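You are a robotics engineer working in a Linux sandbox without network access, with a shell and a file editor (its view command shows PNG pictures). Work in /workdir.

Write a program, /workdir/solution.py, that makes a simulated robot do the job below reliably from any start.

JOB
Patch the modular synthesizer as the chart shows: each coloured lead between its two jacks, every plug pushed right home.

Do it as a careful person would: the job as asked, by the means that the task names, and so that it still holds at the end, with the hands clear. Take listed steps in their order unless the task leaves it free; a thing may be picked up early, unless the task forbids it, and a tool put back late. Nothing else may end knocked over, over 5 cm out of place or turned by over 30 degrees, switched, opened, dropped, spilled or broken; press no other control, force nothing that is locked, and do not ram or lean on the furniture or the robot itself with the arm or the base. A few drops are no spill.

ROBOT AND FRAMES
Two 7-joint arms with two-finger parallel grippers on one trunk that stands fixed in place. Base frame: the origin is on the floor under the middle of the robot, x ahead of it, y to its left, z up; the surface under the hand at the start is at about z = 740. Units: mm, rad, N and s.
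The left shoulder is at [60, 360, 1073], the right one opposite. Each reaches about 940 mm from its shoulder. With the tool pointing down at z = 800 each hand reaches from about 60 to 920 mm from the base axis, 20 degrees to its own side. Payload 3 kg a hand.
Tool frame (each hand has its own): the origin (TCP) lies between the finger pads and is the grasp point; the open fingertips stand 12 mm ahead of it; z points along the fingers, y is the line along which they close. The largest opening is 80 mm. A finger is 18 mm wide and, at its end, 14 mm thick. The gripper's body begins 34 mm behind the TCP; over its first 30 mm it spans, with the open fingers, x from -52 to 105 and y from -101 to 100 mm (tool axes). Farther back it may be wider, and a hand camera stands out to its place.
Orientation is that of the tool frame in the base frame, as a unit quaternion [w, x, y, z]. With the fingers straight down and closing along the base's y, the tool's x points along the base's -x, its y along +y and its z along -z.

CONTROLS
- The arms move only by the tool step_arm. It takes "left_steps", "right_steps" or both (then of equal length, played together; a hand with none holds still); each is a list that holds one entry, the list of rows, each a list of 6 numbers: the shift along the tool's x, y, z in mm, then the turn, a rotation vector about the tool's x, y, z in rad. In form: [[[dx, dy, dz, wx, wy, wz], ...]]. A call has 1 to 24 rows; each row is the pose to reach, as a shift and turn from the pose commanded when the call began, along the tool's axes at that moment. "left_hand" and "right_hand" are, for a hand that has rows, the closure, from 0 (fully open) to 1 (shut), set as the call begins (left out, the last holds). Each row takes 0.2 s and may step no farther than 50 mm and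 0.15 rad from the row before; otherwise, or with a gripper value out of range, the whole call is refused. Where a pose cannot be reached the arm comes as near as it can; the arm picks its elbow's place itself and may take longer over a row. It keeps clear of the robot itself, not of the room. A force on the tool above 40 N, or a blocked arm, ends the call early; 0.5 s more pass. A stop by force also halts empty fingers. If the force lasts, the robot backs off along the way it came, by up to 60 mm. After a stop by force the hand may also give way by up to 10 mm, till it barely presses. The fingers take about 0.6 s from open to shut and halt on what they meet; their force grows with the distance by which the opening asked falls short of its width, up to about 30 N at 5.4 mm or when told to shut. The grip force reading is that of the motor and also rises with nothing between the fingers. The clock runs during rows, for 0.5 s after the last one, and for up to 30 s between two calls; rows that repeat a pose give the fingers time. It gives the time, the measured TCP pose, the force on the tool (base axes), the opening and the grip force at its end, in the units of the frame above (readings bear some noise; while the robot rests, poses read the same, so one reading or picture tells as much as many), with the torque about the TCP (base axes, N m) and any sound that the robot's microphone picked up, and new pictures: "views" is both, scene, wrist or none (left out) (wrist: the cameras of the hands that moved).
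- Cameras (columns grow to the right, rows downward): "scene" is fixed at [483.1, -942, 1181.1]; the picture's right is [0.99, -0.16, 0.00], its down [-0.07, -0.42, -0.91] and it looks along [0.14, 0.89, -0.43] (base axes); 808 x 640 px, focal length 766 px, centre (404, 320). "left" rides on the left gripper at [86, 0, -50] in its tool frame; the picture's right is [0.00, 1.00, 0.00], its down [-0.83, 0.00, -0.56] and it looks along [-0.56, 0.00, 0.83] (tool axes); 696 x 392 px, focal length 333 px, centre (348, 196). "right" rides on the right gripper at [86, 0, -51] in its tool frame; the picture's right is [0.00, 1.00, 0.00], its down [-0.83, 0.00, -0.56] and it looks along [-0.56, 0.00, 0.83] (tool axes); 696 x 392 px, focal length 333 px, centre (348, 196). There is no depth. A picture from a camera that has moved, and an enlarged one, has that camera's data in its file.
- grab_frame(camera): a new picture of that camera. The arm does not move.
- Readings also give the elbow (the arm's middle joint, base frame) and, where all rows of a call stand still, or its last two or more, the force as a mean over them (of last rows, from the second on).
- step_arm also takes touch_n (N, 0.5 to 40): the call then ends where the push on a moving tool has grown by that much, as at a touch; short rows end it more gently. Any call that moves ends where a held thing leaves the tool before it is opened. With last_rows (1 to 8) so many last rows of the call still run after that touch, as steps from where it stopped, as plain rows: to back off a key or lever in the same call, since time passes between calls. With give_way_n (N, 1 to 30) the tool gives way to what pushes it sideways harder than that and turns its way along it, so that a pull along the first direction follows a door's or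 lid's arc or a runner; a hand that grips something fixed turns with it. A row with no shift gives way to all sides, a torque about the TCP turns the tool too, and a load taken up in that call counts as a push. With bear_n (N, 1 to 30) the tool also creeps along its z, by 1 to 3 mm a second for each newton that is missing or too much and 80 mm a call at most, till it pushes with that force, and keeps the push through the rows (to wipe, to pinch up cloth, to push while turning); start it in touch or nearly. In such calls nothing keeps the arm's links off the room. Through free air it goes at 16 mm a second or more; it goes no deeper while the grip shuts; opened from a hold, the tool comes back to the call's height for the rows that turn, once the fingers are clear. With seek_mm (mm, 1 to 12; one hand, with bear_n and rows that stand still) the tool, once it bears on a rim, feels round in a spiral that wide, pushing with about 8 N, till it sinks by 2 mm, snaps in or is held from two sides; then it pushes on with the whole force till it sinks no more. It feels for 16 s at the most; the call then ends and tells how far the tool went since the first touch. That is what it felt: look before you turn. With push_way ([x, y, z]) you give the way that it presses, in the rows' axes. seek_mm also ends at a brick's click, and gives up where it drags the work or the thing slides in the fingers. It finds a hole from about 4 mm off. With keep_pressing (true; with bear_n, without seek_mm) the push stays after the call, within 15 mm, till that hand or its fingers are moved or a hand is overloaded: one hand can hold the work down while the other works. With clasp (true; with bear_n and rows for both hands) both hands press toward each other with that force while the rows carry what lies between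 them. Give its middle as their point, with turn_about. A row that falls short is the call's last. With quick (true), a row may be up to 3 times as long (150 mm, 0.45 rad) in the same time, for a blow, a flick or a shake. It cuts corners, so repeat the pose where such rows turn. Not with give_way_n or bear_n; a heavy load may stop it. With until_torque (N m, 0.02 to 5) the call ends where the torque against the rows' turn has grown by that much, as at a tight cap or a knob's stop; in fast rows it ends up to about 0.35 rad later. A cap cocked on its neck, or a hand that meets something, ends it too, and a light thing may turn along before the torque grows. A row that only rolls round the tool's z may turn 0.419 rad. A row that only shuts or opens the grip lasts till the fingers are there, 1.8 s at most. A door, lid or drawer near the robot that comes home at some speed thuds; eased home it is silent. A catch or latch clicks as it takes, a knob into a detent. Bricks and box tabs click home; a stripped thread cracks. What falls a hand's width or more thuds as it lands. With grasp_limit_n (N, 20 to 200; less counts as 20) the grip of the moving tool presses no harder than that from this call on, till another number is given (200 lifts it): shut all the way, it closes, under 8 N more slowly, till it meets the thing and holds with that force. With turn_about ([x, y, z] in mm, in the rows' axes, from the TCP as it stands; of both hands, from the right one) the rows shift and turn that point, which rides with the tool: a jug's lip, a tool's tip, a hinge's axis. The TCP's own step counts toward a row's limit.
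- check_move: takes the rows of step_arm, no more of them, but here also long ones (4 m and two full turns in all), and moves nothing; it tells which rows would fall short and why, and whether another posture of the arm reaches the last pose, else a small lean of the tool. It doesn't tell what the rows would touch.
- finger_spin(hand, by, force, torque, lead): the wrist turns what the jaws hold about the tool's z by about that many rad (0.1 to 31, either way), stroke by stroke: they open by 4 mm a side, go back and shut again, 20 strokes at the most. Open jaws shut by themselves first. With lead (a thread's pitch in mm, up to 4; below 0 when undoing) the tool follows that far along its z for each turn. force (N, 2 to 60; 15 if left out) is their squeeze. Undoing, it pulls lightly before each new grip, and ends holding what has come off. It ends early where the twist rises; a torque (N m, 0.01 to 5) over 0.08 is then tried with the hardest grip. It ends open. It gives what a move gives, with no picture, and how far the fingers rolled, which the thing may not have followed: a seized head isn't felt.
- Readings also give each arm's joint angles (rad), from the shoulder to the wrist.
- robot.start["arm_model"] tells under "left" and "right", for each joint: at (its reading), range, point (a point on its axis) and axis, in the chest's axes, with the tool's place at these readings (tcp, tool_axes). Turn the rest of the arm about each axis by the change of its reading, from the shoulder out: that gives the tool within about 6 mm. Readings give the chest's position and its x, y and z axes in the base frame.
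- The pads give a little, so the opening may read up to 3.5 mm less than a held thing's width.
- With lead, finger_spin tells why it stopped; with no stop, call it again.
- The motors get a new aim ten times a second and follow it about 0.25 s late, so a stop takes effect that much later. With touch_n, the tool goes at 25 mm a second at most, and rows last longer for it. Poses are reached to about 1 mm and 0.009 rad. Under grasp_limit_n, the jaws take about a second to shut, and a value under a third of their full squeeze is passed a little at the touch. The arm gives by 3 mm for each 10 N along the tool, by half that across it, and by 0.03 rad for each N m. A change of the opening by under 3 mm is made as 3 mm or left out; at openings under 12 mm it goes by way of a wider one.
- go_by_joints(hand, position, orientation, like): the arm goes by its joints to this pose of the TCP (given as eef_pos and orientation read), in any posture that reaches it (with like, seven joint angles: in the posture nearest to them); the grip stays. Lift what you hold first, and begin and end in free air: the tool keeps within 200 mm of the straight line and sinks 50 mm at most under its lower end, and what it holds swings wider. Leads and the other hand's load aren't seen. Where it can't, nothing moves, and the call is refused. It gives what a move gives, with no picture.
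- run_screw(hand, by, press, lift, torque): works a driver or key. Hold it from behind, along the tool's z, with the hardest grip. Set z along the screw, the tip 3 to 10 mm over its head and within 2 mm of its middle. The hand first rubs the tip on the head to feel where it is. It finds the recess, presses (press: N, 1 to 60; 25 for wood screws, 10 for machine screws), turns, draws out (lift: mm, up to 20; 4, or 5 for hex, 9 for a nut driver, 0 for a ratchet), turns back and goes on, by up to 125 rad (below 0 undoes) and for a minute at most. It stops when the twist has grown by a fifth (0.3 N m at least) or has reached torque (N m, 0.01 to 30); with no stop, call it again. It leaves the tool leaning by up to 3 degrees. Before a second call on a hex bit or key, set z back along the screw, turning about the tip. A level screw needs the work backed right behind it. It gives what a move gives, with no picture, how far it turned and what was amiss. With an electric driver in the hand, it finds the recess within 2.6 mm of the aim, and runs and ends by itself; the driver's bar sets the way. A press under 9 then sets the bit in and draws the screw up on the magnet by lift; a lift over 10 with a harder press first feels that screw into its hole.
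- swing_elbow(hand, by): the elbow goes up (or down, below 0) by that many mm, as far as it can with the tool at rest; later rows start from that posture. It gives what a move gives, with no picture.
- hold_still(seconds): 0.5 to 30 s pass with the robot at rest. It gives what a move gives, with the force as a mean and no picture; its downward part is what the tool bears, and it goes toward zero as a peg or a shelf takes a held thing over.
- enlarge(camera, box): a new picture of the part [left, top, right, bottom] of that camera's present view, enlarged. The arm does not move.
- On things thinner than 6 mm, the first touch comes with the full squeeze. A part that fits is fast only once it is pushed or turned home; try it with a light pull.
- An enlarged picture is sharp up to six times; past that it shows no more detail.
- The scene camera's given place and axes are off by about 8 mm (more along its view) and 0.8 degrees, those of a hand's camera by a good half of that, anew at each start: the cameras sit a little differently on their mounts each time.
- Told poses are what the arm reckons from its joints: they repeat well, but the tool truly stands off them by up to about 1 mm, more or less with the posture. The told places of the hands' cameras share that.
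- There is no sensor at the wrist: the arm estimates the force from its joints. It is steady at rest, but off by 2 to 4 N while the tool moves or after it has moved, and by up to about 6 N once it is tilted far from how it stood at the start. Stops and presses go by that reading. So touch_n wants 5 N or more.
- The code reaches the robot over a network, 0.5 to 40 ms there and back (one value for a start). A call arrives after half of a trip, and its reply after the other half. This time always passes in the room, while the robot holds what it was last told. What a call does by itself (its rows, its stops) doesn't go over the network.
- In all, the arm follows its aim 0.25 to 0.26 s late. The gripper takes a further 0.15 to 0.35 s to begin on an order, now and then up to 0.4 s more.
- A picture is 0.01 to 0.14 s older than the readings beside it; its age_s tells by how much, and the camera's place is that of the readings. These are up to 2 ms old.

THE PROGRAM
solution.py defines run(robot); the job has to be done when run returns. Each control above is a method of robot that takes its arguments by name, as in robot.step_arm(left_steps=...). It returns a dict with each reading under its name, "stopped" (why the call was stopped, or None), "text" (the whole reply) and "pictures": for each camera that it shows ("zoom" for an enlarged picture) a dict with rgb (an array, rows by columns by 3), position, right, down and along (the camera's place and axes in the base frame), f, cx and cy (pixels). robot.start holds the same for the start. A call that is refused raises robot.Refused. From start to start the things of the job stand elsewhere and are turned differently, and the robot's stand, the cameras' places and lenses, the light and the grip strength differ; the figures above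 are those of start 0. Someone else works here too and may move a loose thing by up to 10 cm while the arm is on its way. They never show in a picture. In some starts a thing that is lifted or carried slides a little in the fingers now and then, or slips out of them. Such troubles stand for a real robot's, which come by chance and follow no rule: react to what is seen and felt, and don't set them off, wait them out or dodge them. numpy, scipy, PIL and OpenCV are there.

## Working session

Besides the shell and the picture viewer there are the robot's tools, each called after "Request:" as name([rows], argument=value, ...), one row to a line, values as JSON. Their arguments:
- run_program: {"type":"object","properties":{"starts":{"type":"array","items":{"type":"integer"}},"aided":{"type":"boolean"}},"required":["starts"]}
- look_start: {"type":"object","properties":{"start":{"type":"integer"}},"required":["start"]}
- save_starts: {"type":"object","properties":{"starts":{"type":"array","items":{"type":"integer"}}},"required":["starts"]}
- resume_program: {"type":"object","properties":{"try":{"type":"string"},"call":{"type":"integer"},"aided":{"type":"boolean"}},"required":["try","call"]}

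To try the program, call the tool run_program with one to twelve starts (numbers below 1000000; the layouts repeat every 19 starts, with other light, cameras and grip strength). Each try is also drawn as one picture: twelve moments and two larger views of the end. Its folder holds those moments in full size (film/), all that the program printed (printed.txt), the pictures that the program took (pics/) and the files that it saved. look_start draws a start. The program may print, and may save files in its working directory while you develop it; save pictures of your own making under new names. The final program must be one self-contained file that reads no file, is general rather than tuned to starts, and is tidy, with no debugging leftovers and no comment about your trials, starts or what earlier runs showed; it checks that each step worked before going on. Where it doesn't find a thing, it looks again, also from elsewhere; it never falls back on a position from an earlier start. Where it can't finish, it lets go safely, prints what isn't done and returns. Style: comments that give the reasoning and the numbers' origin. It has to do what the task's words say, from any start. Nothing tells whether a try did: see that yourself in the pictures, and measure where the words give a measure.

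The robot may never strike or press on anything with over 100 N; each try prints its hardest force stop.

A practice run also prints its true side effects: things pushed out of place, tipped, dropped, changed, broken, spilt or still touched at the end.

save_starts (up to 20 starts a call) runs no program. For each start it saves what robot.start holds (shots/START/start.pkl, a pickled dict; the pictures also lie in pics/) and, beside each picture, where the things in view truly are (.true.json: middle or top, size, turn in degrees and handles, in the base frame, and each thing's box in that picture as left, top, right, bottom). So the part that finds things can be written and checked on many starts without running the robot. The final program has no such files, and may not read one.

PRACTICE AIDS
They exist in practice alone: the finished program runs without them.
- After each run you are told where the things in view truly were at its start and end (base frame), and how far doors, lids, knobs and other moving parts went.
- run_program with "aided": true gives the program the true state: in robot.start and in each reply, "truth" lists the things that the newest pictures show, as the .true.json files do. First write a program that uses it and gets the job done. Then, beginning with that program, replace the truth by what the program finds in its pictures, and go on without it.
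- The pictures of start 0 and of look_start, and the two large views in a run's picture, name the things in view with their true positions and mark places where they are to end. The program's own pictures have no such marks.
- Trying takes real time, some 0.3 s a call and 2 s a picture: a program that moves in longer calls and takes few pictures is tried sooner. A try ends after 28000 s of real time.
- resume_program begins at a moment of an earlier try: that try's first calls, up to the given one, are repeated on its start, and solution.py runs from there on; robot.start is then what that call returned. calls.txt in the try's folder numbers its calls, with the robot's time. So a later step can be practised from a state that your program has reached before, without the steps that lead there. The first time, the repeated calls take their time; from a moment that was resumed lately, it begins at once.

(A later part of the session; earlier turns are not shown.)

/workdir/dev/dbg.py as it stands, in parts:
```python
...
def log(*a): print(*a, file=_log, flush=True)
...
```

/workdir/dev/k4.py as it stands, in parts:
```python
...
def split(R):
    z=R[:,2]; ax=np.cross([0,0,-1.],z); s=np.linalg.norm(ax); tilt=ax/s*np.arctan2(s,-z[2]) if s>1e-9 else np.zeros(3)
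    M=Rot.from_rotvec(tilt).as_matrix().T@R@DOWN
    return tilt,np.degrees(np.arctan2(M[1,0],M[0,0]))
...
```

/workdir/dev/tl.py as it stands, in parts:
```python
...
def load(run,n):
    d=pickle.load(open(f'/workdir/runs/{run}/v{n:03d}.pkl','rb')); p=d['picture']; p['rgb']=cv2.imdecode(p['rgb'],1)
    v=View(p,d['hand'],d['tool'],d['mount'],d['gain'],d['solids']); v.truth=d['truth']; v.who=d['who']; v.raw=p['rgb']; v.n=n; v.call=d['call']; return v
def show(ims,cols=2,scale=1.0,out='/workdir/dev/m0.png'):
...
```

```bash
cd /workdir; cat > dev/sum.py <<'E'
import sys,re
for run in sys.argv[1:]:
    print('####',run)
    out=[];cur=''
    for l in open(f'/workdir/runs/{run}/log.txt'):
        l=l.rstrip()
        if l.startswith('== round'):
            m=re.match(r'== round (\d+) after call (\d+)',l); out.append(cur); cur=f'r{m[1]} c{m[2]}'
        elif l.startswith('ROUND'):
            l=re.sub(r'array\(|\)|\(|,|\'|\[|\]','',l[6:]); l=re.sub(r'\.\d*','',l); l=re.sub(r' +',' ',l).replace('anchor ','a').replace('jack ','j').replace('None','-').replace('pinned False','').replace('pinned True','PIN').replace('True','plug').replace('False','cord').replace('left','L').replace('right','R')
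            cur+=' '+l
        elif l.startswith('TROUBLE'): cur+=' !! '+l[8:].split(' | ')[0].split(';')[0][:80]
        elif l.startswith('    insert'):
            m=re.search(r'snap (\w+) proud (\S+)',l); cur+=f' [in {m[1][0]} {m[2]}]'
        elif l.startswith('    check'):
            p=l.split(); m=re.search(r'(\S+)\s*\]',l); 
            if float(p[3])<.6 or abs(float(m[1]))>1.5: cur+=f' (chk {p[1]} m{p[3]} z{m[1]} s{p[-1]})'
        elif l.startswith('NOTE'): cur+=' {'+l[5:]+'}'
        elif l.startswith(('END','Traceback','WALL','PANEL')): out.append(cur); cur=l[:60]
    out.append(cur); print('\n'.join(o for o in out if o))
E
python3 dev/sum.py 013_start0 | sed -n 22,80p; python3 dev/sum.py 013_start2 | head -18; python3 dev/sum.py 013_start3
```

```text
r20 c606 yellow a3 j2 L 361 12 745 161 0 plug  !! stopped in row 14 (left hand): the arm was blocked (forearm on something outside
r21 c627 yellow a3 j2 L 361 11 745 159 0 plug  !! stopped in row 14 (left hand): the arm was blocked (forearm on something outside
r22 c648 yellow a3 j2 L 362 12 745 161 0 plug  !! stopped in row 14 (left hand): the arm was blocked (forearm on something outside
r23 c669 yellow a3 j2 L 361 12 745 159 0 plug  !! stopped in row 14 (left hand): the arm was blocked (forearm on something outside
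r24 c690 yellow a3 j2 L 360 12 745 158 0 plug  !! stopped in row 13 (left hand): the arm was blocked (forearm on something outside
r25 c711 green a- j1 R 516 -208 745 161 30 plug PIN !! the green lead is not where it was
r26 c723 green a- j1 R 516 -208 745 161 30 plug PIN !! the green lead is not where it was
r27 c735 green a- j1 R 517 -208 745 161 30 plug PIN !! the green lead is not where it was
r28 c747 green a- j1 R 516 -208 745 161 30 plug PIN !! the green lead is not where it was
r29 c759 green a- j1 R 516 -208 745 162 30 plug PIN !! the green lead is not where it was
r30 c771 green a- j1 R 516 -208 745 162 30 plug PIN !! the green lead is not where it was
r31 c783 green a- j1 R 516 -208 745 162 30 plug PIN !! the green lead is not where it was
r32 c795 green a- j1 R 516 -208 745 162 30 plug PIN !! the green lead is not where it was
r33 c807 green a- j1 R 516 -208 745 162 30 plug PIN !! the green lead is not where it was
r34 c819 green a- j- R 628 -311 742 -169 55 cord PIN !! the fingers closed to 0.0 mm, which is not the green lead (chk 12 m0.85 z4.4 s1.0) (chk 11 m0.65 z4.7 s1.0) !! the right hand fell short of its goal (chk 12 m0.83 z3.8 s0.84) (chk 11 m0.67 z4.5 s1.0) !! the right hand fell short of its goal (chk 12 m0.81 z3.8 s0.74) (chk 11 m0.69 z4.6 s1.0) !! the right hand fell short of its goal (chk 12 m0.85 z3.9 s0.82) (chk 11 m0.69 z4.7 s1.0) !! the right hand fell short of its goal (chk 12 m0.85 z4. s0.82) (chk 11 m0.7 z4.8 s1.0) !! the right hand fell short of its goal (chk 12 m0.85 z3.9 s0.82) (chk 11 m0.76 z4.8 s1.0) !! the right hand fell short of its goal (chk 12 m0.85 z3.6 s0.82) (chk 11 m0.63 z4.8 s1.0) (chk 11 m0.52 z-0.4 s1.0)
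WALL 590.0
END seated [3, 5, 7, 8, 10, 11, 12, 13, 15] real 3806 s
#### 013_start2
PANEL [680.5  -5.8 792.6] -1.0054415162619699 {'left': (arra
r1 c25 purple a- j11 L 534 152 746 150 0 plug PIN [in F 4.42] !! the right hand fell short of its goal
r2 c72 purple a11 j8 L 495 -61 746 -170 0 plug PIN [in F 3.82] !! the right hand fell short of its goal
r3 c115 green a- j1 R 486 -208 746 -168 0 plug PIN [in T -0.05]
r4 c154 green a1 j6 L 473 118 746 -163 0 plug PIN !! stopped in row 18 (left hand): the arm was blocked (forearm on something outside
r5 c176 green a1 j6 L 498 134 746 -179 0 plug PIN !! stopped in row 12 (left hand): the arm was blocked (forearm on something outside
r6 c197 green a1 j6 L 485 154 746 142 0 plug PIN !! stopped in row 12 (left hand): the arm was blocked (forearm on something outside
r7 c218 green a1 j6 L 487 155 746 131 0 plug PIN !! stopped in row 11 (left hand): the arm was blocked (forearm on something outside
r8 c239 green a1 j6 L 487 156 746 130 0 plug PIN !! stopped in row 10 (left hand): the arm was blocked (forearm on something outside
r9 c260 green a1 j6 L 486 155 746 123 0 plug PIN !! stopped in row 10 (left hand): the arm was blocked (forearm on something outside
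r10 c281 green a1 j6 L 486 155 746 125 0 plug PIN !! stopped in row 10 (left hand): the arm was blocked (forearm on something outside
r11 c302 green a1 j6 L 488 155 746 121 0 plug PIN !! stopped in row 10 (left hand): the arm was blocked (forearm on something outside
r12 c323 green a1 j6 L 489 154 746 121 0 plug PIN !! stopped in row 10 (left hand): the arm was blocked (forearm on something outside
r13 c344 green a1 j6 L 489 154 746 120 0 plug PIN !! stopped in row 10 (left hand): the arm was blocked (forearm on something outside
r14 c365 green a1 j6 L 488 154 746 122 0 plug PIN !! stopped in row 10 (left hand): the arm was blocked (forearm on something outside
r15 c386 blue a- j15 L 472 412 746 142 0 plug  [in T 0.61]
r16 c423 blue a15 j12 R 471 -183 746 -166 0 plug PIN [in T -0.88]
#### 013_start3
PANEL [608.  -11.4 792.3] 1.9948397226829606 {'left': (array
r1 c25 blue a- j15 L 565 378 745 -178 0 plug  [in F 4.14]
r2 c67 blue a15 j12 R 408 -169 745 -170 0 plug PIN [in F 6.88] !! the left hand fell short of its goal
r3 c111 green a- j1 R 465 -241 745 -161 0 plug PIN [in F 8.98] [in F -11.02] [in F -10.23] [in F -10.32] !! the green plug did not go into its jack
r4 c173 green a- j6 L 464 342 745 121 0 plug  [in T 0.13]
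r5 c210 green a6 j1 L 434 26 745 167 0 plug PIN !! stopped in row 13 (left hand): the arm was blocked (forearm on something outside
r6 c232 green a6 j1 L 419 33 745 151 0 plug PIN !! stopped in row 13 (left hand): the arm was blocked
r7 c253 green a6 j1 L 408 31 745 145 0 plug PIN !! stopped in row 12 (left hand): the arm was blocked (forearm on something outside
r8 c274 green a6 j1 L 408 30 745 142 0 plug PIN !! stopped in row 12 (left hand): the arm was blocked (forearm on something outside
r9 c295 green a6 j1 L 408 29 745 139 0 plug PIN !! stopped in row 12 (left hand): the arm was blocked (forearm on something outside
r10 c316 green a6 j1 L 410 30 745 137 0 plug PIN !! stopped in row 12 (left hand): the arm was blocked (forearm on something outside
r11 c337 green a6 j1 L 410 30 745 136 0 plug PIN !! stopped in row 12 (left hand): the arm was blocked (forearm on something outside
r12 c358 green a6 j1 L 409 29 745 136 0 plug PIN !! stopped in row 12 (left hand): the arm was blocked (forearm on something outside
r13 c379 green a6 j1 L 411 30 745 133 0 plug PIN !! stopped in row 12 (left hand): the arm was blocked (forearm on something outside
r14 c400 green a6 j1 L 406 30 745 134 0 plug PIN !! stopped in row 12 (left hand): the arm was blocked (forearm on something outside
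r15 c421 red a- j5 R 507 -481 745 -161 0 plug  !! the fingers closed to 0.0 mm, which is not the red lead
r16 c439 red a- j5 R 497 -461 745 -156 0 plug  !! the fingers closed to 0.0 mm, which is not the red lead
r17 c457 red a- j- R 518 -475 745 -162 0 plug  !! the fingers closed to 0.0 mm, which is not the red lead
r18 c475 red a- j- R 509 -456 745 -155 0 plug  !! the fingers closed to 0.0 mm, which is not the red lead
r19 c493 orange a- j7 R 622 -363 745 179 0 plug  [in T 1.14]
r20 c534 orange a7 j13 R 480 -131 745 -130 0 plug PIN [in T 0.89]
r21 c569 yellow a- j3 L 445 267 745 159 0 plug  [in F 3.46] !! the right hand fell short of its goal
r22 c617 yellow a3 j2 L 440 133 745 114 0 plug PIN !! stopped in row 10 (left hand): the arm was blocked (forearm on something outside
r23 c638 yellow a3 j2 L 425 113 745 128 0 plug PIN !! stopped in row 10 (left hand): the arm was blocked (forearm on something outside
r24 c659 yellow a3 j2 L 427 112 745 118 0 plug PIN !! stopped in row 10 (left hand): the arm was blocked (forearm on something outside
r25 c680 yellow a3 j2 L 425 109 745 116 0 plug PIN !! stopped in row 10 (left hand): the arm was blocked (forearm on something outside
r26 c701 yellow a3 j2 L 427 109 745 113 0 plug PIN !! stopped in row 10 (left hand): the arm was blocked (forearm on something outside
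r27 c722 yellow a3 j2 L 428 106 745 112 0 plug PIN !! stopped in row 10 (left hand): the arm was blocked (forearm on something outside
r28 c743 yellow a3 j2 L 426 105 745 111 0 plug PIN !! stopped in row 10 (left hand): the arm was blocked (forearm on something outside !! in recovery stopped in row 1 (left hand): the arm was blocked !! in recovery stopped in row 2 (left hand): the arm was blocked !! in recovery stopped in row 2 (left hand): the arm was blocked
r29 c763 yellow a3 j2 L 416 117 745 113 0 plug PIN !! stopped in row 9 (left hand): the arm was blocked (forearm on something outside) !! in recovery stopped in row 1 (left hand): the arm was blocked (forearm on someth !! in recovery stopped in row 2 (left hand): the arm was blocked (forearm on someth !! in recovery stopped in row 4 (left hand): the arm was blocked (forearm on someth
r30 c783 !! stopped in row 3 (left hand): the arm was blocked (forearm on something outside) !! in recovery stopped in row 3 (left hand): the arm was blocked (forearm on someth !! in recovery stopped in row 2 (left hand): the arm was blocked (forearm on someth !! in recovery stopped in row 2 (left hand): the arm was blocked (forearm on someth
r31 c791 !! stopped in row 3 (left hand): the arm was blocked (forearm on something outside) !! in recovery stopped in row 4 (left hand): the arm was blocked (forearm on someth !! in recovery stopped in row 2 (left hand): the arm was blocked !! in recovery stopped in row 2 (left hand): the arm was blocked (forearm on someth
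r32 c799 !! stopped in row 3 (left hand): the arm was blocked !! in recovery stopped in row 3 (left hand): the arm was blocked !! in recovery stopped in row 2 (left hand): the arm was blocked (forearm on someth !! in recovery stopped in row 4 (left hand): the arm was blocked (forearm on someth
r33 c807 yellow a3 j2 L 436 124 745 102 0 plug PIN !! stopped in row 8 (left hand): the arm was blocked (forearm on something outside) !! in recovery stopped in row 1 (left hand): the arm was blocked (forearm on someth !! in recovery stopped in row 2 (left hand): the arm was blocked (forearm on someth !! in recovery stopped in row 4 (left hand): the arm was blocked (forearm on someth
r34 c827 !! stopped in row 3 (left hand): the arm was blocked !! in recovery stopped in row 3 (left hand): the arm was blocked (forearm on someth !! in recovery stopped in row 2 (left hand): the arm was blocked (forearm on someth !! in recovery stopped in row 2 (left hand): the arm was blocked (forearm on someth
r35 c835 !! stopped in row 2 (left hand): the arm was blocked (forearm on something outside) !! in recovery stopped in row 3 (left hand): the arm was blocked (forearm on someth !! in recovery stopped in row 2 (left hand): the arm was blocked (forearm on someth !! in recovery stopped in row 2 (left hand): the arm was blocked (forearm on someth
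r36 c843 !! stopped in row 2 (left hand): the arm was blocked !! in recovery stopped in row 3 (left hand): the arm was blocked (forearm on someth !! in recovery stopped in row 2 (left hand): the arm was blocked !! in recovery stopped in row 4 (left hand): the arm was blocked (forearm on someth
r37 c851 !! stopped in row 3 (left hand): the arm was blocked (forearm on something outside) !! in recovery stopped in row 2 (left hand): the arm was blocked !! in recovery stopped in row 2 (left hand): the arm was blocked !! in recovery stopped in row 4 (left hand): the arm was blocked (forearm on someth
r38 c859 yellow a3 j2 L 443 136 745 98 0 plug PIN !! stopped in row 8 (left hand): the arm was blocked (forearm on something outside) !! in recovery stopped in row 1 (left hand): the arm was blocked (forearm on someth !! in recovery stopped in row 2 (left hand): the arm was blocked (forearm on someth !! in recovery stopped in row 2 (left hand): the arm was blocked
r39 c879 !! stopped in row 2 (left hand): the arm was blocked (forearm on something outside) !! in recovery stopped in row 3 (left hand): the arm was blocked !! in recovery stopped in row 2 (left hand): the arm was blocked (forearm on someth !! in recovery stopped in row 4 (left hand): the arm was blocked (forearm on someth
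r40 c887 !! stopped in row 4 (left hand): the arm was blocked (forearm on something outside) !! in recovery stopped in row 2 (left hand): the arm was blocked !! in recovery stopped in row 2 (left hand): the arm was blocked !! in recovery stopped in row 2 (left hand): the arm was blocked
r41 c895 !! stopped in row 3 (left hand): the arm was blocked (forearm on something outside) !! in recovery stopped in row 4 (left hand): the arm was blocked !! in recovery stopped in row 2 (left hand): the arm was blocked !! in recovery stopped in row 2 (left hand): the arm was blocked (forearm on someth
r42 c904 yellow a3 j2 L 449 134 745 93 0 plug PIN !! the yellow lead does not lie still
r43 c922 purple a- j11 L 524 234 745 175 -30 plug PIN [in F 4.29]
r44 c968 purple a11 j8 L 415 -48 745 139 0 plug PIN [in T -0.33]
r45 c1004 red a- j5 R 497 -464 745 -154 0 plug  !! stopped in row 4 (right hand): the force on the tool passed its limit at 40 N (t
r46 c1022 red a- j5 R 503 -476 745 -164 0 plug  !! the fingers closed to 0.0 mm, which is not the red lead
r47 c1043 red a- j- R 528 -447 742 -154 0 cord  !! the fingers closed to 0.0 mm, which is not the red lead
r48 c1061 red a- j- R 533 -468 742 -162 0 cord  !! the fingers closed to 0.0 mm, which is not the red lead
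r49 c1079 red a- j- R 554 -435 742 -150 0 cord 
r50 c1101 red a- j5 R 352 -52 745 135 0 plug  [in T 1.12]
r51 c1139 red a5 j10 L 449 205 745 131 0 plug PIN [in T 0.49] (chk 3 m0.98 z-1.8 s1.0) (chk 12 m1.0 z5.2 s1.0) (chk 11 m0.98 z3.4 s1.0) (chk 12 m0.72 z5.9 s1.0) (chk 11 m1.0 z3.2 s1.0) !! the right hand fell short of its goal (chk 12 m0.7 z6.1 s1.0) (chk 11 m0.98 z2.9 s1.0) (chk 12 m0.7 z6.5 s1.0) (chk 11 m1.0 z3. s1.0) (chk 12 m0.69 z6.4 s1.0)
WALL 590.0
END seated [3, 5, 6, 7, 8, 10, 11, 12, 13, 15] real 4626 s
```

```bash
cd /workdir; grep -E "^    c(12[2-9]|130|20[5-9]|21[0-2]) " runs/013_start0/log.txt | cut -c1-330; echo; grep -E "^    c(42[2-9]|43[0-9]) " runs/013_start3/log.txt | cut -c1-300; echo;  grep -E "^    c(16[0-9]|17[0-6]) " runs/013_start2/log.txt | cut -c1-250
```

```text
    c122 t=213.5 insert L p=[ 575.9 -124.6  834.2] F=[ 3.1 -1.2  0.6] op=10.1 q=[0.6 0.8 0.1 1.6 0.2 0.8 1.6] ey=187   
    c123 t=216.9 insert L p=[ 575.9 -124.6  820. ] F=[ 2.4 -0.4  2.6] op=10.1 q=[0.6 0.8 0.1 1.6 0.2 0.8 1.6] ey=183 {'bear_n': 20.0, 'seek_mm': 4} ['the left tool went since the first touch: [0.1, -0.1, -5.4]'] stopped in row 4 (left hand): it sank and bears again, or is held from two sides; the commanded pose is now the measur
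    c125 t=218.6 insert L p=[ 575.9 -124.7  820.1] F=[2.1 0.1 2.9] op=19.0 q=[0.6 0.8 0.1 1.6 0.2 0.8 1.6] ey=183 {'left_hand': 0.76}  
    c126 t=219.9 press_home L p=[ 577.8 -124.5  835.2] F=[ 2.9  1.5 -1.2] op=19.0 q=[ 0.8  0.8 -0.   1.5  0.   0.8  1.8] ey=165 {'left_hand': 0.76}  
    c127 t=221.3 press_home L p=[ 577.  -124.8  835.6] F=[ 0.4 -0.1  0.4] op=6.0 q=[ 0.8  0.8 -0.   1.5  0.   0.8  1.8] ey=165 {'left_hand': 1.0}  
    c128 t=224.2 press_home L p=[ 577.9 -125.3  835.2] F=[-6.2  7.8 29.9] op=5.7 q=[ 0.8  0.8 -0.   1.5  0.   0.8  1.8] ey=164 {'bear_n': 30}  
    c129 t=226.2 press_home L p=[ 577.6 -124.7  835.1] F=[ 1.5 -1.3  0.1] op=19.0 q=[ 0.8  0.8 -0.   1.5  0.   0.8  1.8] ey=165 {'left_hand': 0.76}  
    c130 t=228.5 insert L p=[ 577.3 -124.7  988.4] F=[1.4 0.2 1. ] op=19.0 q=[ 0.8  0.6 -0.   1.5  0.   1.1  1.8] ey=193   
    c205 t=375.8 insert L p=[ 587.4 -157.2  821.7] F=[3.2 2.8 2.7] op=10.4 q=[ 0.6  0.9  0.3  1.3 -0.4  1.  -0.8] ey=171 {'bear_n': 20.0, 'seek_mm': 4} ['the left tool went since the first touch: [-0.9, -0.2, -6.2]'] stopped in row 4 (left hand): it sank and bears again, or is held from two sides; the commanded pose is now the m
    c207 t=377.5 insert L p=[ 587.4 -157.2  821.7] F=[3.  2.1 1.4] op=19.5 q=[ 0.6  0.9  0.3  1.3 -0.4  1.  -0.8] ey=171 {'left_hand': 0.76}  
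    c208 t=378.9 press_home L p=[ 589.6 -155.8  836.5] F=[ 2.3  0.3 -0.1] op=19.5 q=[ 0.5  0.9  0.3  1.3 -0.3  0.9 -0.8] ey=186 {'left_hand': 0.76}  
    c209 t=380.3 press_home L p=[ 589.3 -155.9  836.5] F=[1.9 1.  0.1] op=6.0 q=[ 0.5  0.9  0.3  1.3 -0.3  0.9 -0.8] ey=186 {'left_hand': 1.0}  
    c210 t=383.2 press_home L p=[ 589.9 -156.5  836. ] F=[-8.8  9.9 29.4] op=6.0 q=[ 0.5  0.9  0.3  1.3 -0.3  0.9 -0.8] ey=186 {'bear_n': 30}  
    c211 t=385.2 press_home L p=[ 589.5 -156.2  836.1] F=[ 2.3 -0.1  0.1] op=19.0 q=[ 0.5  0.9  0.3  1.3 -0.3  0.9 -0.8] ey=187 {'left_hand': 0.76}  
    c212 t=387.5 insert L p=[ 589.4 -156.4  988.9] F=[ 2.3 -0.8 -0.2] op=19.0 q=[ 0.5  0.7  0.4  1.3 -0.3  1.2 -0.8] ey=202   

    c422 t=778.5 look_from L p=[ 599.5  259.7 1048.9] F=[-1.9  1.3  0.5] op=0.0 q=[0.  0.4 0.2 1.5 0.  1.8 0.2] ey=343 {'left_hand': 1.0, 'right_hand': 1.0}  
    c422 t=778.5 look_from R p=[ 598.9 -261.  1051. ] F=[-1.  -1.8  0.6] op=0.0 q=[-0.1  0.4  0.3  1.5  0.   1.8  0.2] ey=-351 {'left_hand': 1.0, 'right_hand': 1.0}  
    c425 t=783.5 unwind L p=[ 429.6  420.  1149.4] F=[-2.3 -0.4  0.4] op=0.0 q=[-0.1 -0.5  0.   2.3 -0.   1.5 -0.1] ey=350 {'hand': 'left'}  
    c426 t=786.6 pick R p=[ 508.8 -481.1  941. ] F=[-0.4 -0.8  2. ] op=0.0 q=[-0.3 -0.   0.1  2.5  0.   0.7 -0.6] ey=-377   
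    c427 t=788.9 aim R p=[ 506.8 -482.2  832.6] F=[-0.3 -0.2  0.9] op=20.1 q=[-0.3  0.2  0.   2.5 -0.   0.4 -0.6] ey=-403 {'right_hand': 0.75}  
    c429 t=790.9 aim R p=[ 507.3 -480.4  788.2] F=[-1.8 -1.4  2.8] op=20.1 q=[-0.3  0.4  0.   2.5 -0.   0.3 -0.6] ey=-414 {'right_hand': 0.75}  
    c431 t=792.7 pick R p=[ 507.8 -482.1  762.8] F=[-3.6 -2.  11.9] op=19.7 q=[-0.3  0.4  0.   2.5 -0.   0.2 -0.6] ey=-421   
    c432 t=794.0 pick R p=[ 507.5 -482.   762.9] F=[-1.  -0.8  2.1] op=20.1 q=[-0.3  0.4  0.   2.5 -0.   0.2 -0.6] ey=-422 {'touch_n': 6}  stopped in row 4 (right hand): the force on the tool changed by as much as was asked; the commanded pose now lies on the row's lin
    c433 t=795.3 pick R p=[ 507.6 -481.8  763.2] F=[-0.3  0.2  1.4] op=0.0 q=[-0.3  0.4  0.   2.5 -0.   0.2 -0.6] ey=-420 {'right_hand': 1.0}  
    c434 t=796.6 pick R p=[ 507.5 -481.8  763. ] F=[-1.4 -0.5  2.9] op=20.1 q=[-0.3  0.4  0.   2.5 -0.   0.2 -0.6] ey=-420 {'right_hand': 0.75}  
    c436 t=797.5 withdraw R p=[ 507.5 -481.8  763. ] F=[-1.4 -0.5  3. ] op=20.1 q=[-0.3  0.4  0.   2.5 -0.   0.2 -0.6] ey=-420 {'right_hand': 0.75}  
    c437 t=799.3 withdraw R p=[ 507.  -481.7  812.7] F=[-0.9 -1.2 -0.1] op=20.1 q=[-0.3  0.3  0.   2.5 -0.   0.4 -0.6] ey=-409   
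    c438 t=801.2 withdraw R p=[ 505.6 -481.  1000.5] F=[-0.3 -1.6  0.6] op=20.1 q=[-0.3 -0.2  0.   2.4  0.   0.9 -0.6] ey=-366   
    c439 t=802.7 unwind R p=[ 430.2 -470.3 1150.9] F=[-0.7 -1.6  0.5] op=20.1 q=[-0.3 -0.4  0.   2.3 -0.   1.5 -0.3] ey=-340 {'hand': 'right'}  

    c160 t=282.7 pick L p=[472.5 118.2 942.7] F=[ 0.   1.1 -0.4] op=0.0 q=[ 0.4 -0.   0.1  2.4  0.   0.7  0.8] ey=319   
    c161 t=284.2 aim L p=[473.3 118.6 832.2] F=[ 1.2  1.5 -0.2] op=20.1 q=[ 0.4  0.3  0.1  2.5 -0.1  0.4  0.9] ey=286 {'left_hand': 0.75}  
    c163 t=285.8 aim L p=[473.5 119.  787.8] F=[ 0.4 -1.1  1.5] op=20.1 q=[ 0.5  0.4  0.   2.4 -0.   0.3  0.8] ey=267 {'left_hand': 0.75}  
    c165 t=287.6 pick L p=[473.  117.1 759.9] F=[0.  1.  0.4] op=20.1 q=[ 0.5  0.5  0.   2.4 -0.   0.3  0.8] ey=255   
    c166 t=289.7 pick L p=[472.2 118.3 752. ] F=[ 0.5  2.  -0.4] op=20.1 q=[ 0.5  0.5  0.   2.4 -0.   0.2  0.8] ey=253 {'touch_n': 6}  stopped in row 8 (left hand): the force on the tool changed by as much as was asked; the commanded pose now lies on
    c167 t=291.0 pick L p=[472.2 118.3 752. ] F=[ 0.3  1.9 -0.6] op=10.2 q=[ 0.5  0.5  0.   2.4 -0.   0.2  0.8] ey=253 {'left_hand': 1.0}  
    c168 t=292.3 hand_over L p=[487.4 118.  801.9] F=[-0.5 -1.2 -1.3] op=10.2 q=[ 0.5  0.4  0.   2.4 -0.   0.4  0.8] ey=271   
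    c169 t=296.4 hand_over L p=[564.6 105.  932.4] F=[-1.7  0.6 -1.7] op=10.5 q=[-1.   0.7  1.3  2.4  0.4  0.2 -1.5] ey=499   stopped in row 18 (left hand): the arm was blocked (forearm on something outside); the commanded pose is now the measured on
    c171 t=297.2 withdraw L p=[564.7 105.  932.4] F=[-1.5  0.5 -1.5] op=10.2 q=[-1.   0.7  1.3  2.4  0.4  0.2 -1.5] ey=499   
    c172 t=300.7 put_down L p=[482.9 151.7 795.4] F=[ 0.6 -0.3  1. ] op=10.5 q=[ 0.4  0.4  0.   2.5 -0.1  0.3  0.5] ey=283   
    c173 t=303.2 put_down L p=[483.7 150.  756.3] F=[-1.   1.9 -0.2] op=10.5 q=[ 0.4  0.5  0.   2.4 -0.1  0.2  0.5] ey=270 {'touch_n': 6}  
    c174 t=304.5 put_down L p=[483.7 150.  756.2] F=[-1.2  1.5 -0.2] op=30.3 q=[ 0.4  0.5  0.   2.4 -0.1  0.2  0.5] ey=269 {'left_hand': 0.62}  
    c175 t=306.6 put_down L p=[482.8 151.4 960.6] F=[ 0.7  0.1 -0.4] op=30.3 q=[ 0.4 -0.1  0.1  2.5  0.   0.7  0.5] ey=331   
    c176 t=308.3 unwind L p=[ 430.2  422.3 1149.7] F=[-0.4 -0.5 -1. ] op=30.3 q=[-0.2 -0.5  0.   2.3 -0.   1.5 -0.2] ey=343 {'hand': 'left'}  
```

```bash
cd /workdir; sed -n 120,132p runs/013_start0/calls.txt | cut -c1-400; ls runs/013_start0 | grep -v "^v" | head -80 | tr '\n' ' '
```

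```text
120 211.7 s step_arm
121 211.8 s enlarge
122 213.5 s step_arm
123 216.9 s step_arm
124 216.9 s enlarge
125 218.6 s step_arm
126 219.9 s step_arm
127 221.3 s step_arm
128 224.2 s step_arm
129 226.2 s step_arm
130 228.5 s step_arm
131 228.5 s grab_frame
132 229.5 s step_arm
calls.txt film film.png log.txt pics printed.txt s0046_trouble.jpg s0092_insert.jpg s0131_trouble.jpg s0173_insert.jpg s0213_trouble.jpg s0255_insert.jpg s0305_trouble.jpg s0347_insert.jpg s0367_trouble.jpg s0411_insert.jpg s0419_trouble.jpg s0431_trouble.jpg s0521_insert.jpg s0537_trouble.jpg s0558_trouble.jpg s0579_trouble.jpg s0600_trouble.jpg s0621_trouble.jpg s0642_trouble.jpg s0663_trouble.jpg s0684_trouble.jpg s0705_trouble.jpg s0719_trouble.jpg s0731_trouble.jpg s0743_trouble.jpg s0755_trouble.jpg s0767_trouble.jpg s0779_trouble.jpg s0791_trouble.jpg s0803_trouble.jpg s0815_trouble.jpg s0833_trouble.jpg s0859_trouble.jpg s0885_trouble.jpg s0911_trouble.jpg s0937_trouble.jpg s0963_trouble.jpg s0989_trouble.jpg solution.py state0025.pkl state0054.pkl state0092.pkl state0135.pkl state0173.pkl state0217.pkl state0255.pkl state0309.pkl state0347.pkl state0377.pkl state0411.pkl state0423.pkl state0435.pkl state0457.pkl state0479.pkl state0521.pkl state0543.pkl state0564.pkl state0585.pkl state0606.pkl state0627.pkl state0648.pkl state0669.pkl state0690.pkl state0711.pkl state0723.pkl state0735.pkl state0747.pkl state0759.pkl state0771.pkl state0783.pkl state0795.pkl state0807.pkl state0819.pkl 
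```

```bash
cd /workdir; awk '/== round 1 /,/== round 2 /' runs/013_start0/log.txt | cut -c1-170 | head -40; grep -n "v[0-9]* .* aim" runs/013_start3/log.txt | sed -n 29,36p; awk '/== round 11 /,/== round 12 /' runs/013_start0/log.txt | grep "  v"; awk '/== round 19 /,/== round 22 /' runs/013_start2/log.txt | grep "  v"
```

```text
== round 1 after call 25, real 41 s, cpu 7 s, seated []
    c26 t=31.8 look_from L p=[ 600.2  258.4 1049.3] F=[-1.  -0.8  1.2] op=0.0 q=[-0.3  0.5  0.6  1.5 -0.1  1.8  0.3] ey=379 {'left_hand': 1.0, 'right_hand': 1.0}  
    c26 t=31.8 look_from R p=[ 599.7 -261.  1049.6] F=[ 2.3  1.2 -0.6] op=0.0 q=[-0.3  0.5  0.6  1.5 -0.1  1.8  0.3] ey=-379 {'left_hand': 1.0, 'right_hand': 1.0}  
    v019 left survey f=333
    v020 right survey f=333
ROUND purple anchor None jack 11 ('left', array([494.6, 127.2, 745.8]), 166, 0, True) pinned True
    c29 t=37.7 unwind R p=[ 429.8 -470.5 1149.9] F=[ 2.5  1.  -0.7] op=0.0 q=[-0.2 -0.4 -0.   2.3 -0.1  1.5 -0.2] ey=-348 {'hand': 'right'}  
    c30 t=39.9 pick L p=[494.9 127.2 942.5] F=[2.2 0.1 1.3] op=0.0 q=[-0.2  0.   0.7  2.4 -0.   0.7  0.3] ey=324   
    c31 t=41.4 aim L p=[495.1 127.  832.1] F=[2.6 0.5 1. ] op=20.0 q=[-0.2  0.4  0.6  2.4 -0.4  0.5  0.6] ey=341 {'left_hand': 0.75}  
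    v021 left aim f=333
    c33 t=43.3 aim L p=[493.8 127.7 787.6] F=[0.4 1.  0.8] op=20.0 q=[-0.1  0.5  0.5  2.4 -0.6  0.4  0.6] ey=336 {'left_hand': 0.75}  
    v022 left aim f=333
    c35 t=45.3 pick L p=[493.3 128.3 759.3] F=[ 3.5 -0.4  1.1] op=20.0 q=[-0.   0.5  0.4  2.3 -0.6  0.3  0.7] ey=329   
    c36 t=47.3 pick L p=[494.3 128.4 752.3] F=[ 2.3 -0.9  0.6] op=20.0 q=[ 0.   0.6  0.4  2.3 -0.6  0.3  0.7] ey=327 {'touch_n': 6}  stopped in row 7 (left hand): the for
    c37 t=48.6 pick L p=[494.3 128.4 752.3] F=[ 2.4 -0.7  0.5] op=10.1 q=[ 0.   0.6  0.4  2.3 -0.6  0.3  0.7] ey=327 {'left_hand': 1.0}  
    c38 t=50.0 draw_out L p=[495.4 128.2 766.2] F=[ 7.9 -1.8 -1.6] op=10.1 q=[-0.   0.5  0.4  2.4 -0.6  0.4  0.7] ey=330   
    c39 t=53.8 draw_out L p=[265.9  63.5 766. ] F=[12.3  0.9 -0.5] op=10.1 q=[ 0.5  0.3  0.3  2.7 -0.8  0.1  1.4] ey=256   
    c40 t=57.1 lift L p=[ 417.9   60.2 1084.7] F=[ 1.3  0.1 -0.6] op=10.4 q=[ 0.  -0.3  0.6  2.3  0.2  1.1  0.3] ey=312   
    c41 t=60.6 hand_over L p=[ 475.6    5.1 1089.1] F=[ 0.8 -1.8  3.5] op=10.4 q=[ 0.3 -0.2  0.2  2.4  1.2  0.8 -1.8] ey=334   
    c42 t=64.6 hand_over R p=[ 375.6  -95.6 1165.7] F=[ 1.7  0.8 -3.8] op=32.0 q=[-0.1 -0.7  0.4  2.6  1.2  1.3  1.4] ey=-313 {'right_hand': 0.6}  
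    v023 right hand_over f=1415
    c44 t=66.8 hand_over R p=[ 576.   -96.3 1166.1] F=[ 0.5  2.6 -2.6] op=32.0 q=[-0.2 -0.1  0.4  2.1  1.   1.1  1.4] ey=-335 {'right_hand': 0.6}  
    v024 right hand_over f=1415
TROUBLE the purple plug does not sit right in the left hand | ['4.24 times; it has an f, cx and cy of its own']
    c47 t=70.6 unwind R p=[ 429.7 -470.1 1150.4] F=[ 1.2  0.1 -2.5] op=32.0 q=[-0.3 -0.4 -0.   2.3 -0.1  1.5 -0.3] ey=-346 {'hand': 'right'}  
    c48 t=71.3 lift L p=[ 475.9    5.2 1085.3] F=[-0.8 -2.4  1.7] op=10.4 q=[ 0.3 -0.2  0.2  2.4  1.2  0.8 -1.8] ey=333   
    c49 t=75.3 put_down L p=[ 442.7  220.1 1085.7] F=[1.2 0.6 0.3] op=10.4 q=[-0.2 -0.5  0.5  2.5  0.2  1.1  0.2] ey=310   
    c50 t=79.7 put_down L p=[442.4 -80.8 795.9] F=[2.9 1.7 2.1] op=10.4 q=[ 0.3  0.6  0.5  2.  -0.6  0.6  1.2] ey=247   
    c51 t=81.4 put_down L p=[441.4 -81.3 783.8] F=[-0.6 -0.9  4.6] op=10.4 q=[ 0.3  0.7  0.5  2.  -0.6  0.6  1.3] ey=242 {'touch_n': 6}  stopped in row 6 (left hand): the
    c52 t=82.7 put_down L p=[442.8 -80.6 782.8] F=[ 1.1 -0.3  1.2] op=30.4 q=[ 0.3  0.7  0.5  2.  -0.6  0.6  1.3] ey=242 {'left_hand': 0.62}  
    c53 t=84.7 put_down L p=[442.2 -79.2 960.2] F=[3.  0.6 2. ] op=30.4 q=[ 0.1  0.3  0.7  2.1 -0.3  0.9  1. ] ey=282   
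    c54 t=87.2 unwind L p=[ 430.1  420.5 1149.9] F=[ 2.1 -0.7  0.2] op=30.4 q=[-0.2 -0.5  0.   2.3 -0.   1.5 -0.1] ey=347 {'hand': 'left'}  
== round 2 after call 54, real 163 s, cpu 13 s, seated []
491:    v099 right aim f=333
493:    v100 right aim f=333
512:    v103 right aim f=333
514:    v104 right aim f=333
533:    v107 right aim f=333
535:    v108 right aim f=333
554:    v111 right aim f=333
556:    v112 right aim f=333
    v101 left survey f=333
    v102 right survey f=333
    v103 right aim f=333
    v119 left survey f=333
    v120 right survey f=333
    v121 left aim f=333
    v122 left aim f=333
    v123 left survey f=333
    v124 right survey f=333
    v125 left aim f=333
    v126 left aim f=333
    v127 left survey f=333
    v128 right survey f=333
    v129 right aim f=333
    v130 right aim f=333
```

```bash
cd /workdir/dev; cat > t5.py <<'E'
from tl import *
show([load('013_start0',19),load('013_start0',22),load('013_start0',23),load('013_start0',103),load('013_start3',100),load('013_start2',122),load('013_start2',130),load('013_start0',102)],2,1.0)
E
python3 t5.py
```

```text
(no output)
```

View /workdir/dev/m0.png

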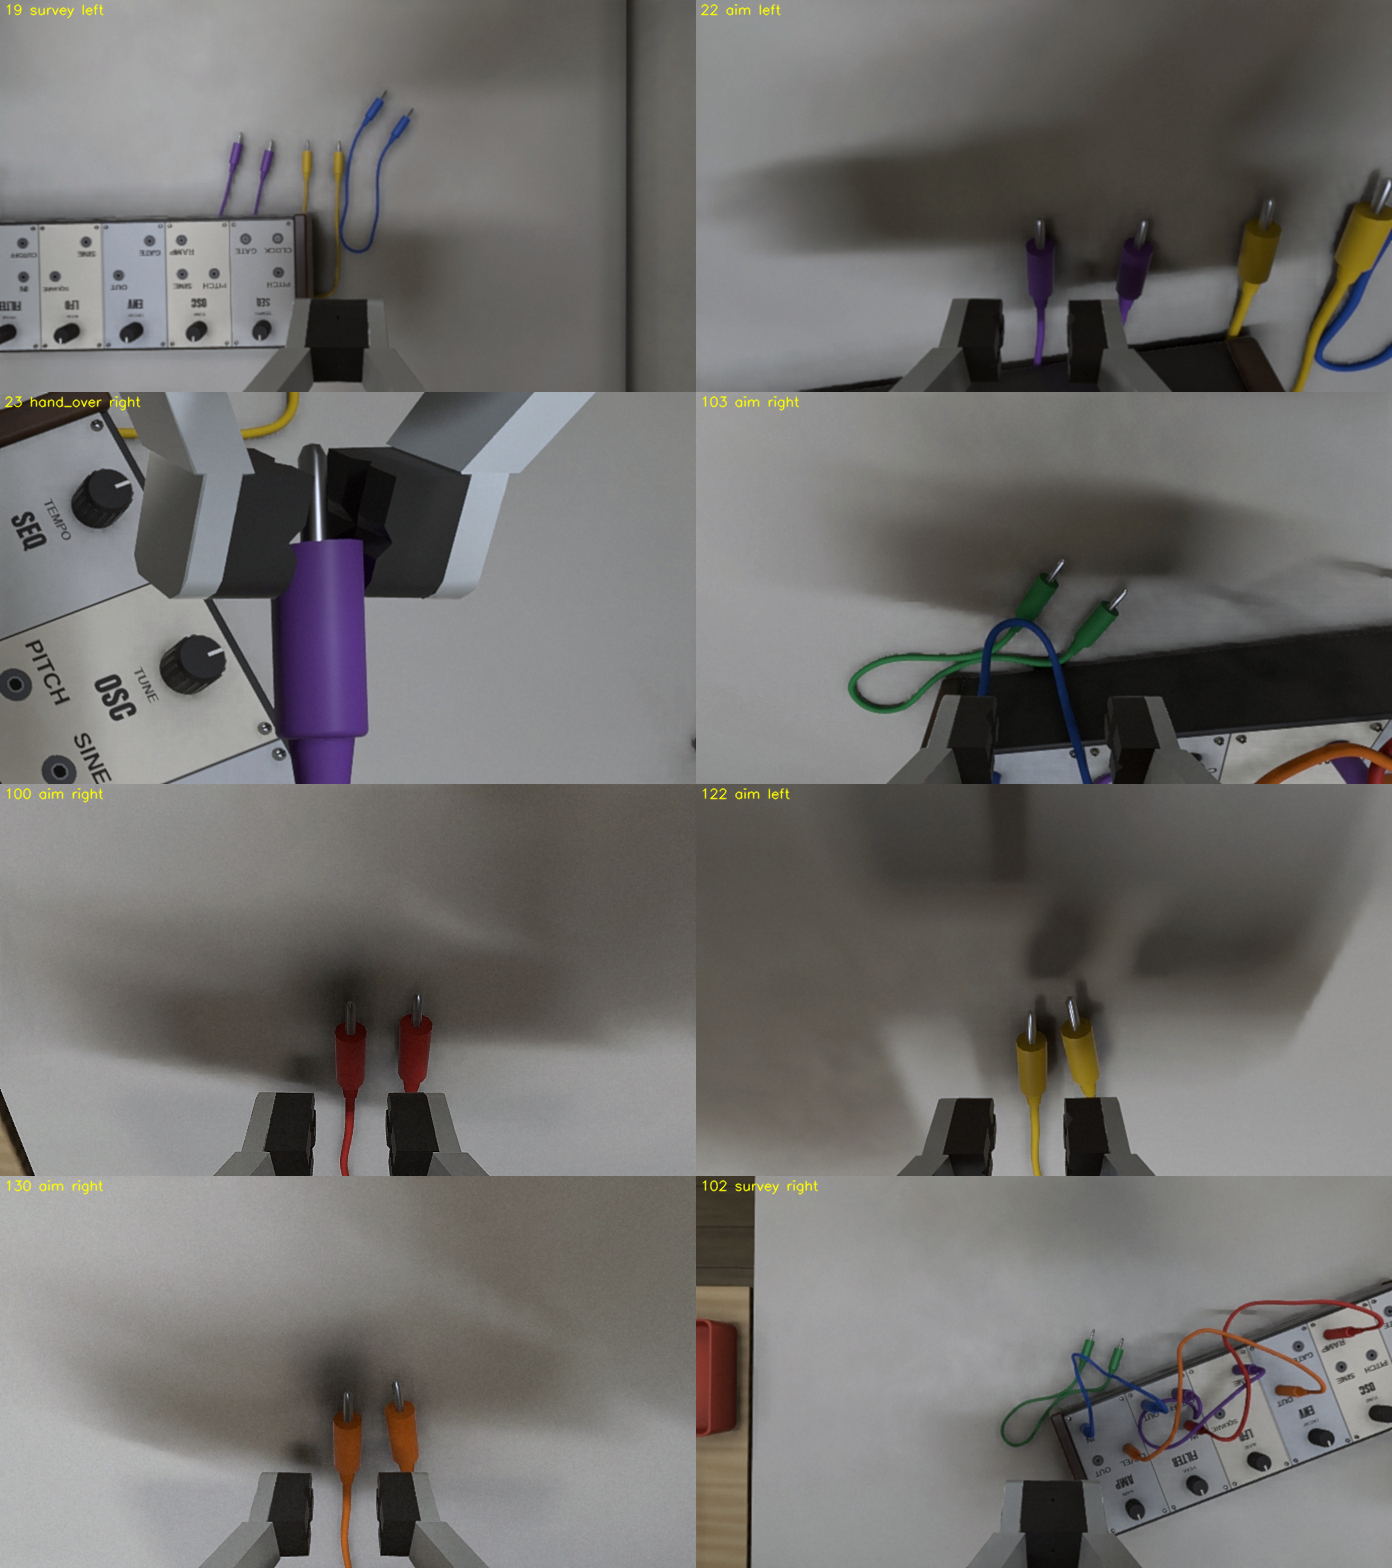

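```bash
cd /workdir; python3 dev/sum.py 013_start5 013_start10 013_start12 | grep -v "forearm on" | cut -c1-230
```

```text
#### 013_start5
PANEL [655.7 -56.  792.7] 1.3642038493424615 {'left': (array
r1 c25 purple a- j11 L 745 285 746 169 0 plug  [in T 0.73]
r2 c66 purple a11 j8 R 450 -111 746 167 0 plug PIN [in T 1.03]
r3 c102 green a- j1 R 540 -282 746 173 0 plug  [in T 0.61]
r4 c142 green a1 j6 R 458 62 746 169 0 plug PIN [in F 0.64] !! the left hand fell short of its goal
r5 c185 blue a- j15 L 760 386 746 150 0 plug  [in T 0.74]
r6 c226 blue a15 j12 R 455 -240 746 -164 0 plug PIN [in F 4.11] !! the left hand fell short of its goal !! in recovery the left hand fell short of its goal !! in recovery the left hand fell short of its goal !! in recovery the lef
r7 c272 red a- j5 R 595 -399 746 160 0 plug  [in F 5.42] !! the left hand fell short of its goal
r8 c319 red a5 j10 R 439 -4 746 -162 0 plug PIN [in T 0.71]
r9 c354 orange a- j7 R 732 -408 746 166 0 plug  [in F 5.1] !! the left hand fell short of its goal
r21 c634 yellow a- j3 L 521 224 746 -152 0 plug  [in T 1.42]
r27 c777 yellow a3 j2 L 499 67 746 155 0 plug PIN !! stopped in row 11 (left hand): the arm was blocked
WALL 542.0
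END seated [1, 3, 5, 6, 7, 8, 10, 11, 12, 15] real 5860 s
#### 013_start10
PANEL [736.6  -1.3 792.4] -4.177259952120909 {'left': (array
r1 c22 green a- j1 R 544 -267 745 -157 0 plug PIN [in T 0.33]
r2 c64 green a1 j6 L 537 132 745 -169 0 plug PIN [in T 0.46]
r3 c101 blue a- j15 L 639 439 745 160 0 plug  [in T 0.18]
r4 c142 blue a15 j12 L 542 -78 745 171 0 plug PIN [in T -0.16]
r5 c177 red a- j5 R 678 -470 745 -146 0 plug  [in T 0.32]
r7 c240 red a5 j10 L 577 54 745 167 0 plug PIN !! stopped in row 14 (left hand): the arm was blocked
r17 c450 purple a- j11 L 715 282 745 -170 30 plug  !! the fingers closed to 0.0 mm, which is not the purple lead
r18 c471 purple a- j- L 729 288 744 -165 20 plug  !! stopped in row 1 (left hand): the force on the tool passed its limit at 40 N (th
r19 c491 yellow a- j3 L 513 214 745 -165 0 plug  !! the right hand fell short of its goal !! in recovery the right hand fell short of its goal !! in recovery the right hand fell short of its goal !! in recovery the right hand fell
r20 c531 purple a- j11 L 715 280 745 -152 15 plug  !! the fingers closed to 0.0 mm, which is not the purple lead
r21 c553 purple a- j- L 765 314 742 33 0 cord 
r22 c575 purple a- j8 R 528 -79 745 -2 0 plug  [in F -38.84] [in F -45.43] [in F -62.55]
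r23 c630 purple a8 j11 R 561 -54 745 141 0 plug PIN [in F -9.86] [in F -9.4] [in F -13.47] [in F -9.85] !! the purple plug did not go into its jack
r24 c685 purple a8 j11 R 495 -35 745 -156 0 plug PIN [in F -7.93] !! the left hand fell short of its goal
r25 c727 orange a- j7 R 756 -366 745 163 -30 plug PIN [in F 3.87] !! the left hand fell short of its goal
r28 c819 orange a7 j13 L 545 -15 745 141 0 plug PIN !! the orange plug does not sit right in the left hand
r29 c849 orange a7 j13 L 538 -9 745 145 0 plug PIN !! the right hand fell short of its goal !! in recovery the right hand fell short of its goal
r30 c884 orange a7 j- - PIN [in F 2.8] !! the right hand fell short of its goal
r31 c915 orange a7 j- - PIN [in F 1.94] !! the right hand fell short of its goal
r32 c946 orange a7 j- - PIN [in F 2.19] !! the right hand fell short of its goal
r33 c977 orange a7 j- - PIN [in F 3.61] !! the right hand fell short of its goal
r34 c1008 orange a7 j- - PIN [in F 1.85] !! the right hand fell short of its goal
r35 c1039 orange a7 j- - PIN [in F 2.63] !! the right hand fell short of its goal
r36 c1070 orange a7 j- - PIN [in F 3.53] !! the right hand fell short of its goal
r37 c1101 yellow a- j- - PIN !! the yellow lead lies nowhere that a hand can take it
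r38 c1116 yellow a- j- - PIN !! the yellow lead lies nowhere that a hand can take it
r39 c1131 yellow a- j- - PIN !! the yellow lead lies nowhere that a hand can take it
r40 c1146 yellow a- j- - PIN !! the yellow lead lies nowhere that a hand can take it
r41 c1161 yellow a- j- - PIN !! the yellow lead lies nowhere that a hand can take it
r42 c1176 yellow a- j- - PIN !! the yellow lead lies nowhere that a hand can take it
r43 c1191 yellow a- j- - PIN !! the yellow lead lies nowhere that a hand can take it
r44 c1206 yellow a- j- - PIN !! the yellow lead lies nowhere that a hand can take it
r45 c1221 yellow a- j- - PIN !! the yellow lead lies nowhere that a hand can take it
r46 c1236 yellow a- j- - PIN !! the yellow lead lies nowhere that a hand can take it
r47 c1251 yellow a- j- - PIN !! the yellow lead lies nowhere that a hand can take it (chk 5 m0.0 z0. s0.0) (chk 7 m0.96 z2.4 s1.0) (chk 1 m0.0 z0. s0.18) (chk 6 m0.0 z0. s0.0) (chk 8 m0.0 z0. s0.0) (chk 12 m0.13 z3.3 s0.03) (chk 1
r48 c1315 green a- j1 R 736 43 797 -121 0 plug  !! the right hand fell short of its goal !! in recovery the right hand fell short of its goal !! in recovery the right hand fell short of its goal !! in recovery the right hand fell 
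r49 c1355 blue a- j- R 700 -72 794 25 0 cord 
r50 c1379 green a- j- L 701 54 794 26 0 cord PIN !! the green lead is not where it was
r51 c1396 green a- j- L 709 66 794 118 0 cord PIN !! the green lead is not where it was
r52 c1408 green a- j- L 707 83 794 -116 0 cord PIN !! the green lead is not where it was
r53 c1420 green a- j6 L 708 86 797 45 0 plug PIN !! the green lead is not where it was
r54 c1432 green a- j- L 699 77 797 43 0 plug PIN !! the green lead is not where it was
r55 c1444 blue a- j12 R 499 -13 745 114 15 plug  !! the blue lead is not where it was
r56 c1456 blue a- j12 R 554 -135 745 -47 0 plug  !! the blue lead is not where it was
r57 c1468 blue a- j12 R 563 -146 745 -54 0 plug  !! the blue lead is not where it was
r58 c1480 purple a- j11 L 437 453 745 151 0 plug  [in F -32.64]
WALL 592.0
END seated [7, 11] real 6024 s
#### 013_start12
PANEL [673.7 -63.1 793.4] 0.3369914254020998 {'left': (array
r1 c25 green a- j1 R 564 -220 746 174 0 plug PIN [in T 1.1]
r2 c64 green a1 j6 R 495 46 746 169 0 plug PIN [in T 1.45]
r3 c99 purple a- j11 L 531 121 746 152 0 plug PIN [in F 3.82] !! the right hand fell short of its goal
r4 c146 purple a11 j8 R 497 -155 746 -151 0 plug PIN [in T 0.75]
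r5 c181 blue a- j15 L 543 238 746 -161 0 plug  !! the fingers closed to 0.0 mm, which is not the blue lead
r6 c199 blue a- j- L 556 242 747 -162 0 plug  !! the fingers closed to 0.0 mm, which is not the blue lead
r7 c220 blue a- j- L 550 256 747 -148 0 plug  !! the fingers closed to 0.0 mm, which is not the blue lead
r8 c241 red a- j5 R 545 -421 746 172 0 plug  [in F 3.28] !! the left hand fell short of its goal
r17 c461 red a5 j10 L 466 30 746 115 0 plug PIN !! the red lead does not lie still
r19 c502 red a5 j10 L 468 31 746 113 0 plug PIN !! stopped in row 10 (left hand): the arm was blocked
r20 c523 orange a- j7 R 640 -400 746 -148 0 plug PIN [in T 0.12]
r32 c797 blue a- j15 L 543 237 746 -160 0 plug  !! the fingers closed to 0.0 mm, which is not the blue lead
r33 c818 blue a- j- L 561 262 743 33 0 cord  !! the fingers closed to 0.0 mm, which is not the blue lead
r34 c839 yellow a- j3 L 646 269 746 177 0 plug PIN [in T -0.44]
r37 c950 blue a- j15 L 530 239 746 -146 0 plug  !! the fingers closed to 0.0 mm, which is not the blue lead
r38 c968 blue a- j15 L 524 256 746 -140 0 plug  !! the fingers closed to 0.0 mm, which is not the blue lead
r39 c986 yellow a- j2 R 469 -48 746 -73 0 plug PIN [in T 0.64]
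r40 c1028 yellow a2 j- - PIN [in T -1.5] (chk 11 m1.0 z4.6 s1.0) !! the right hand fell short of its goal
r41 c1076 yellow a2 j- - PIN [in T -1.19] (chk 11 m0.0 z0. s0.0) (chk 11 m0.0 z0. s0.09) (chk 11 m0.0 z0. s0.09)
r42 c1119 yellow a2 j- - PIN [in T -0.9] (chk 5 m1.0 z1.6 s1.0)
r43 c1152 yellow a2 j- - PIN [in T -0.63] (chk 5 m0.96 z1.7 s1.0)
r44 c1186 yellow a2 j- - PIN [in T 0.11]
r45 c1220 yellow a2 j- - PIN [in F 4.67] !! the left hand fell short of its goal
r46 c1262 yellow a2 j- - PIN [in T -2.01] (chk 5 m1.0 z1.6 s1.0)
r47 c1296 yellow a2 j- - PIN [in T -0.82]
r48 c1330 purple a8 j- - PIN [in T -0.25]
r49 c1367 purple a8 j11 R 587 -112 746 164 15 plug PIN !! the purple lead is too close to the case
r50 c1380 purple a8 j11 R 587 -113 746 164 15 plug PIN !! the purple lead is too close to the case
WALL 540.0
END seated [1, 2, 5, 6, 7, 8] real 4883 s
```

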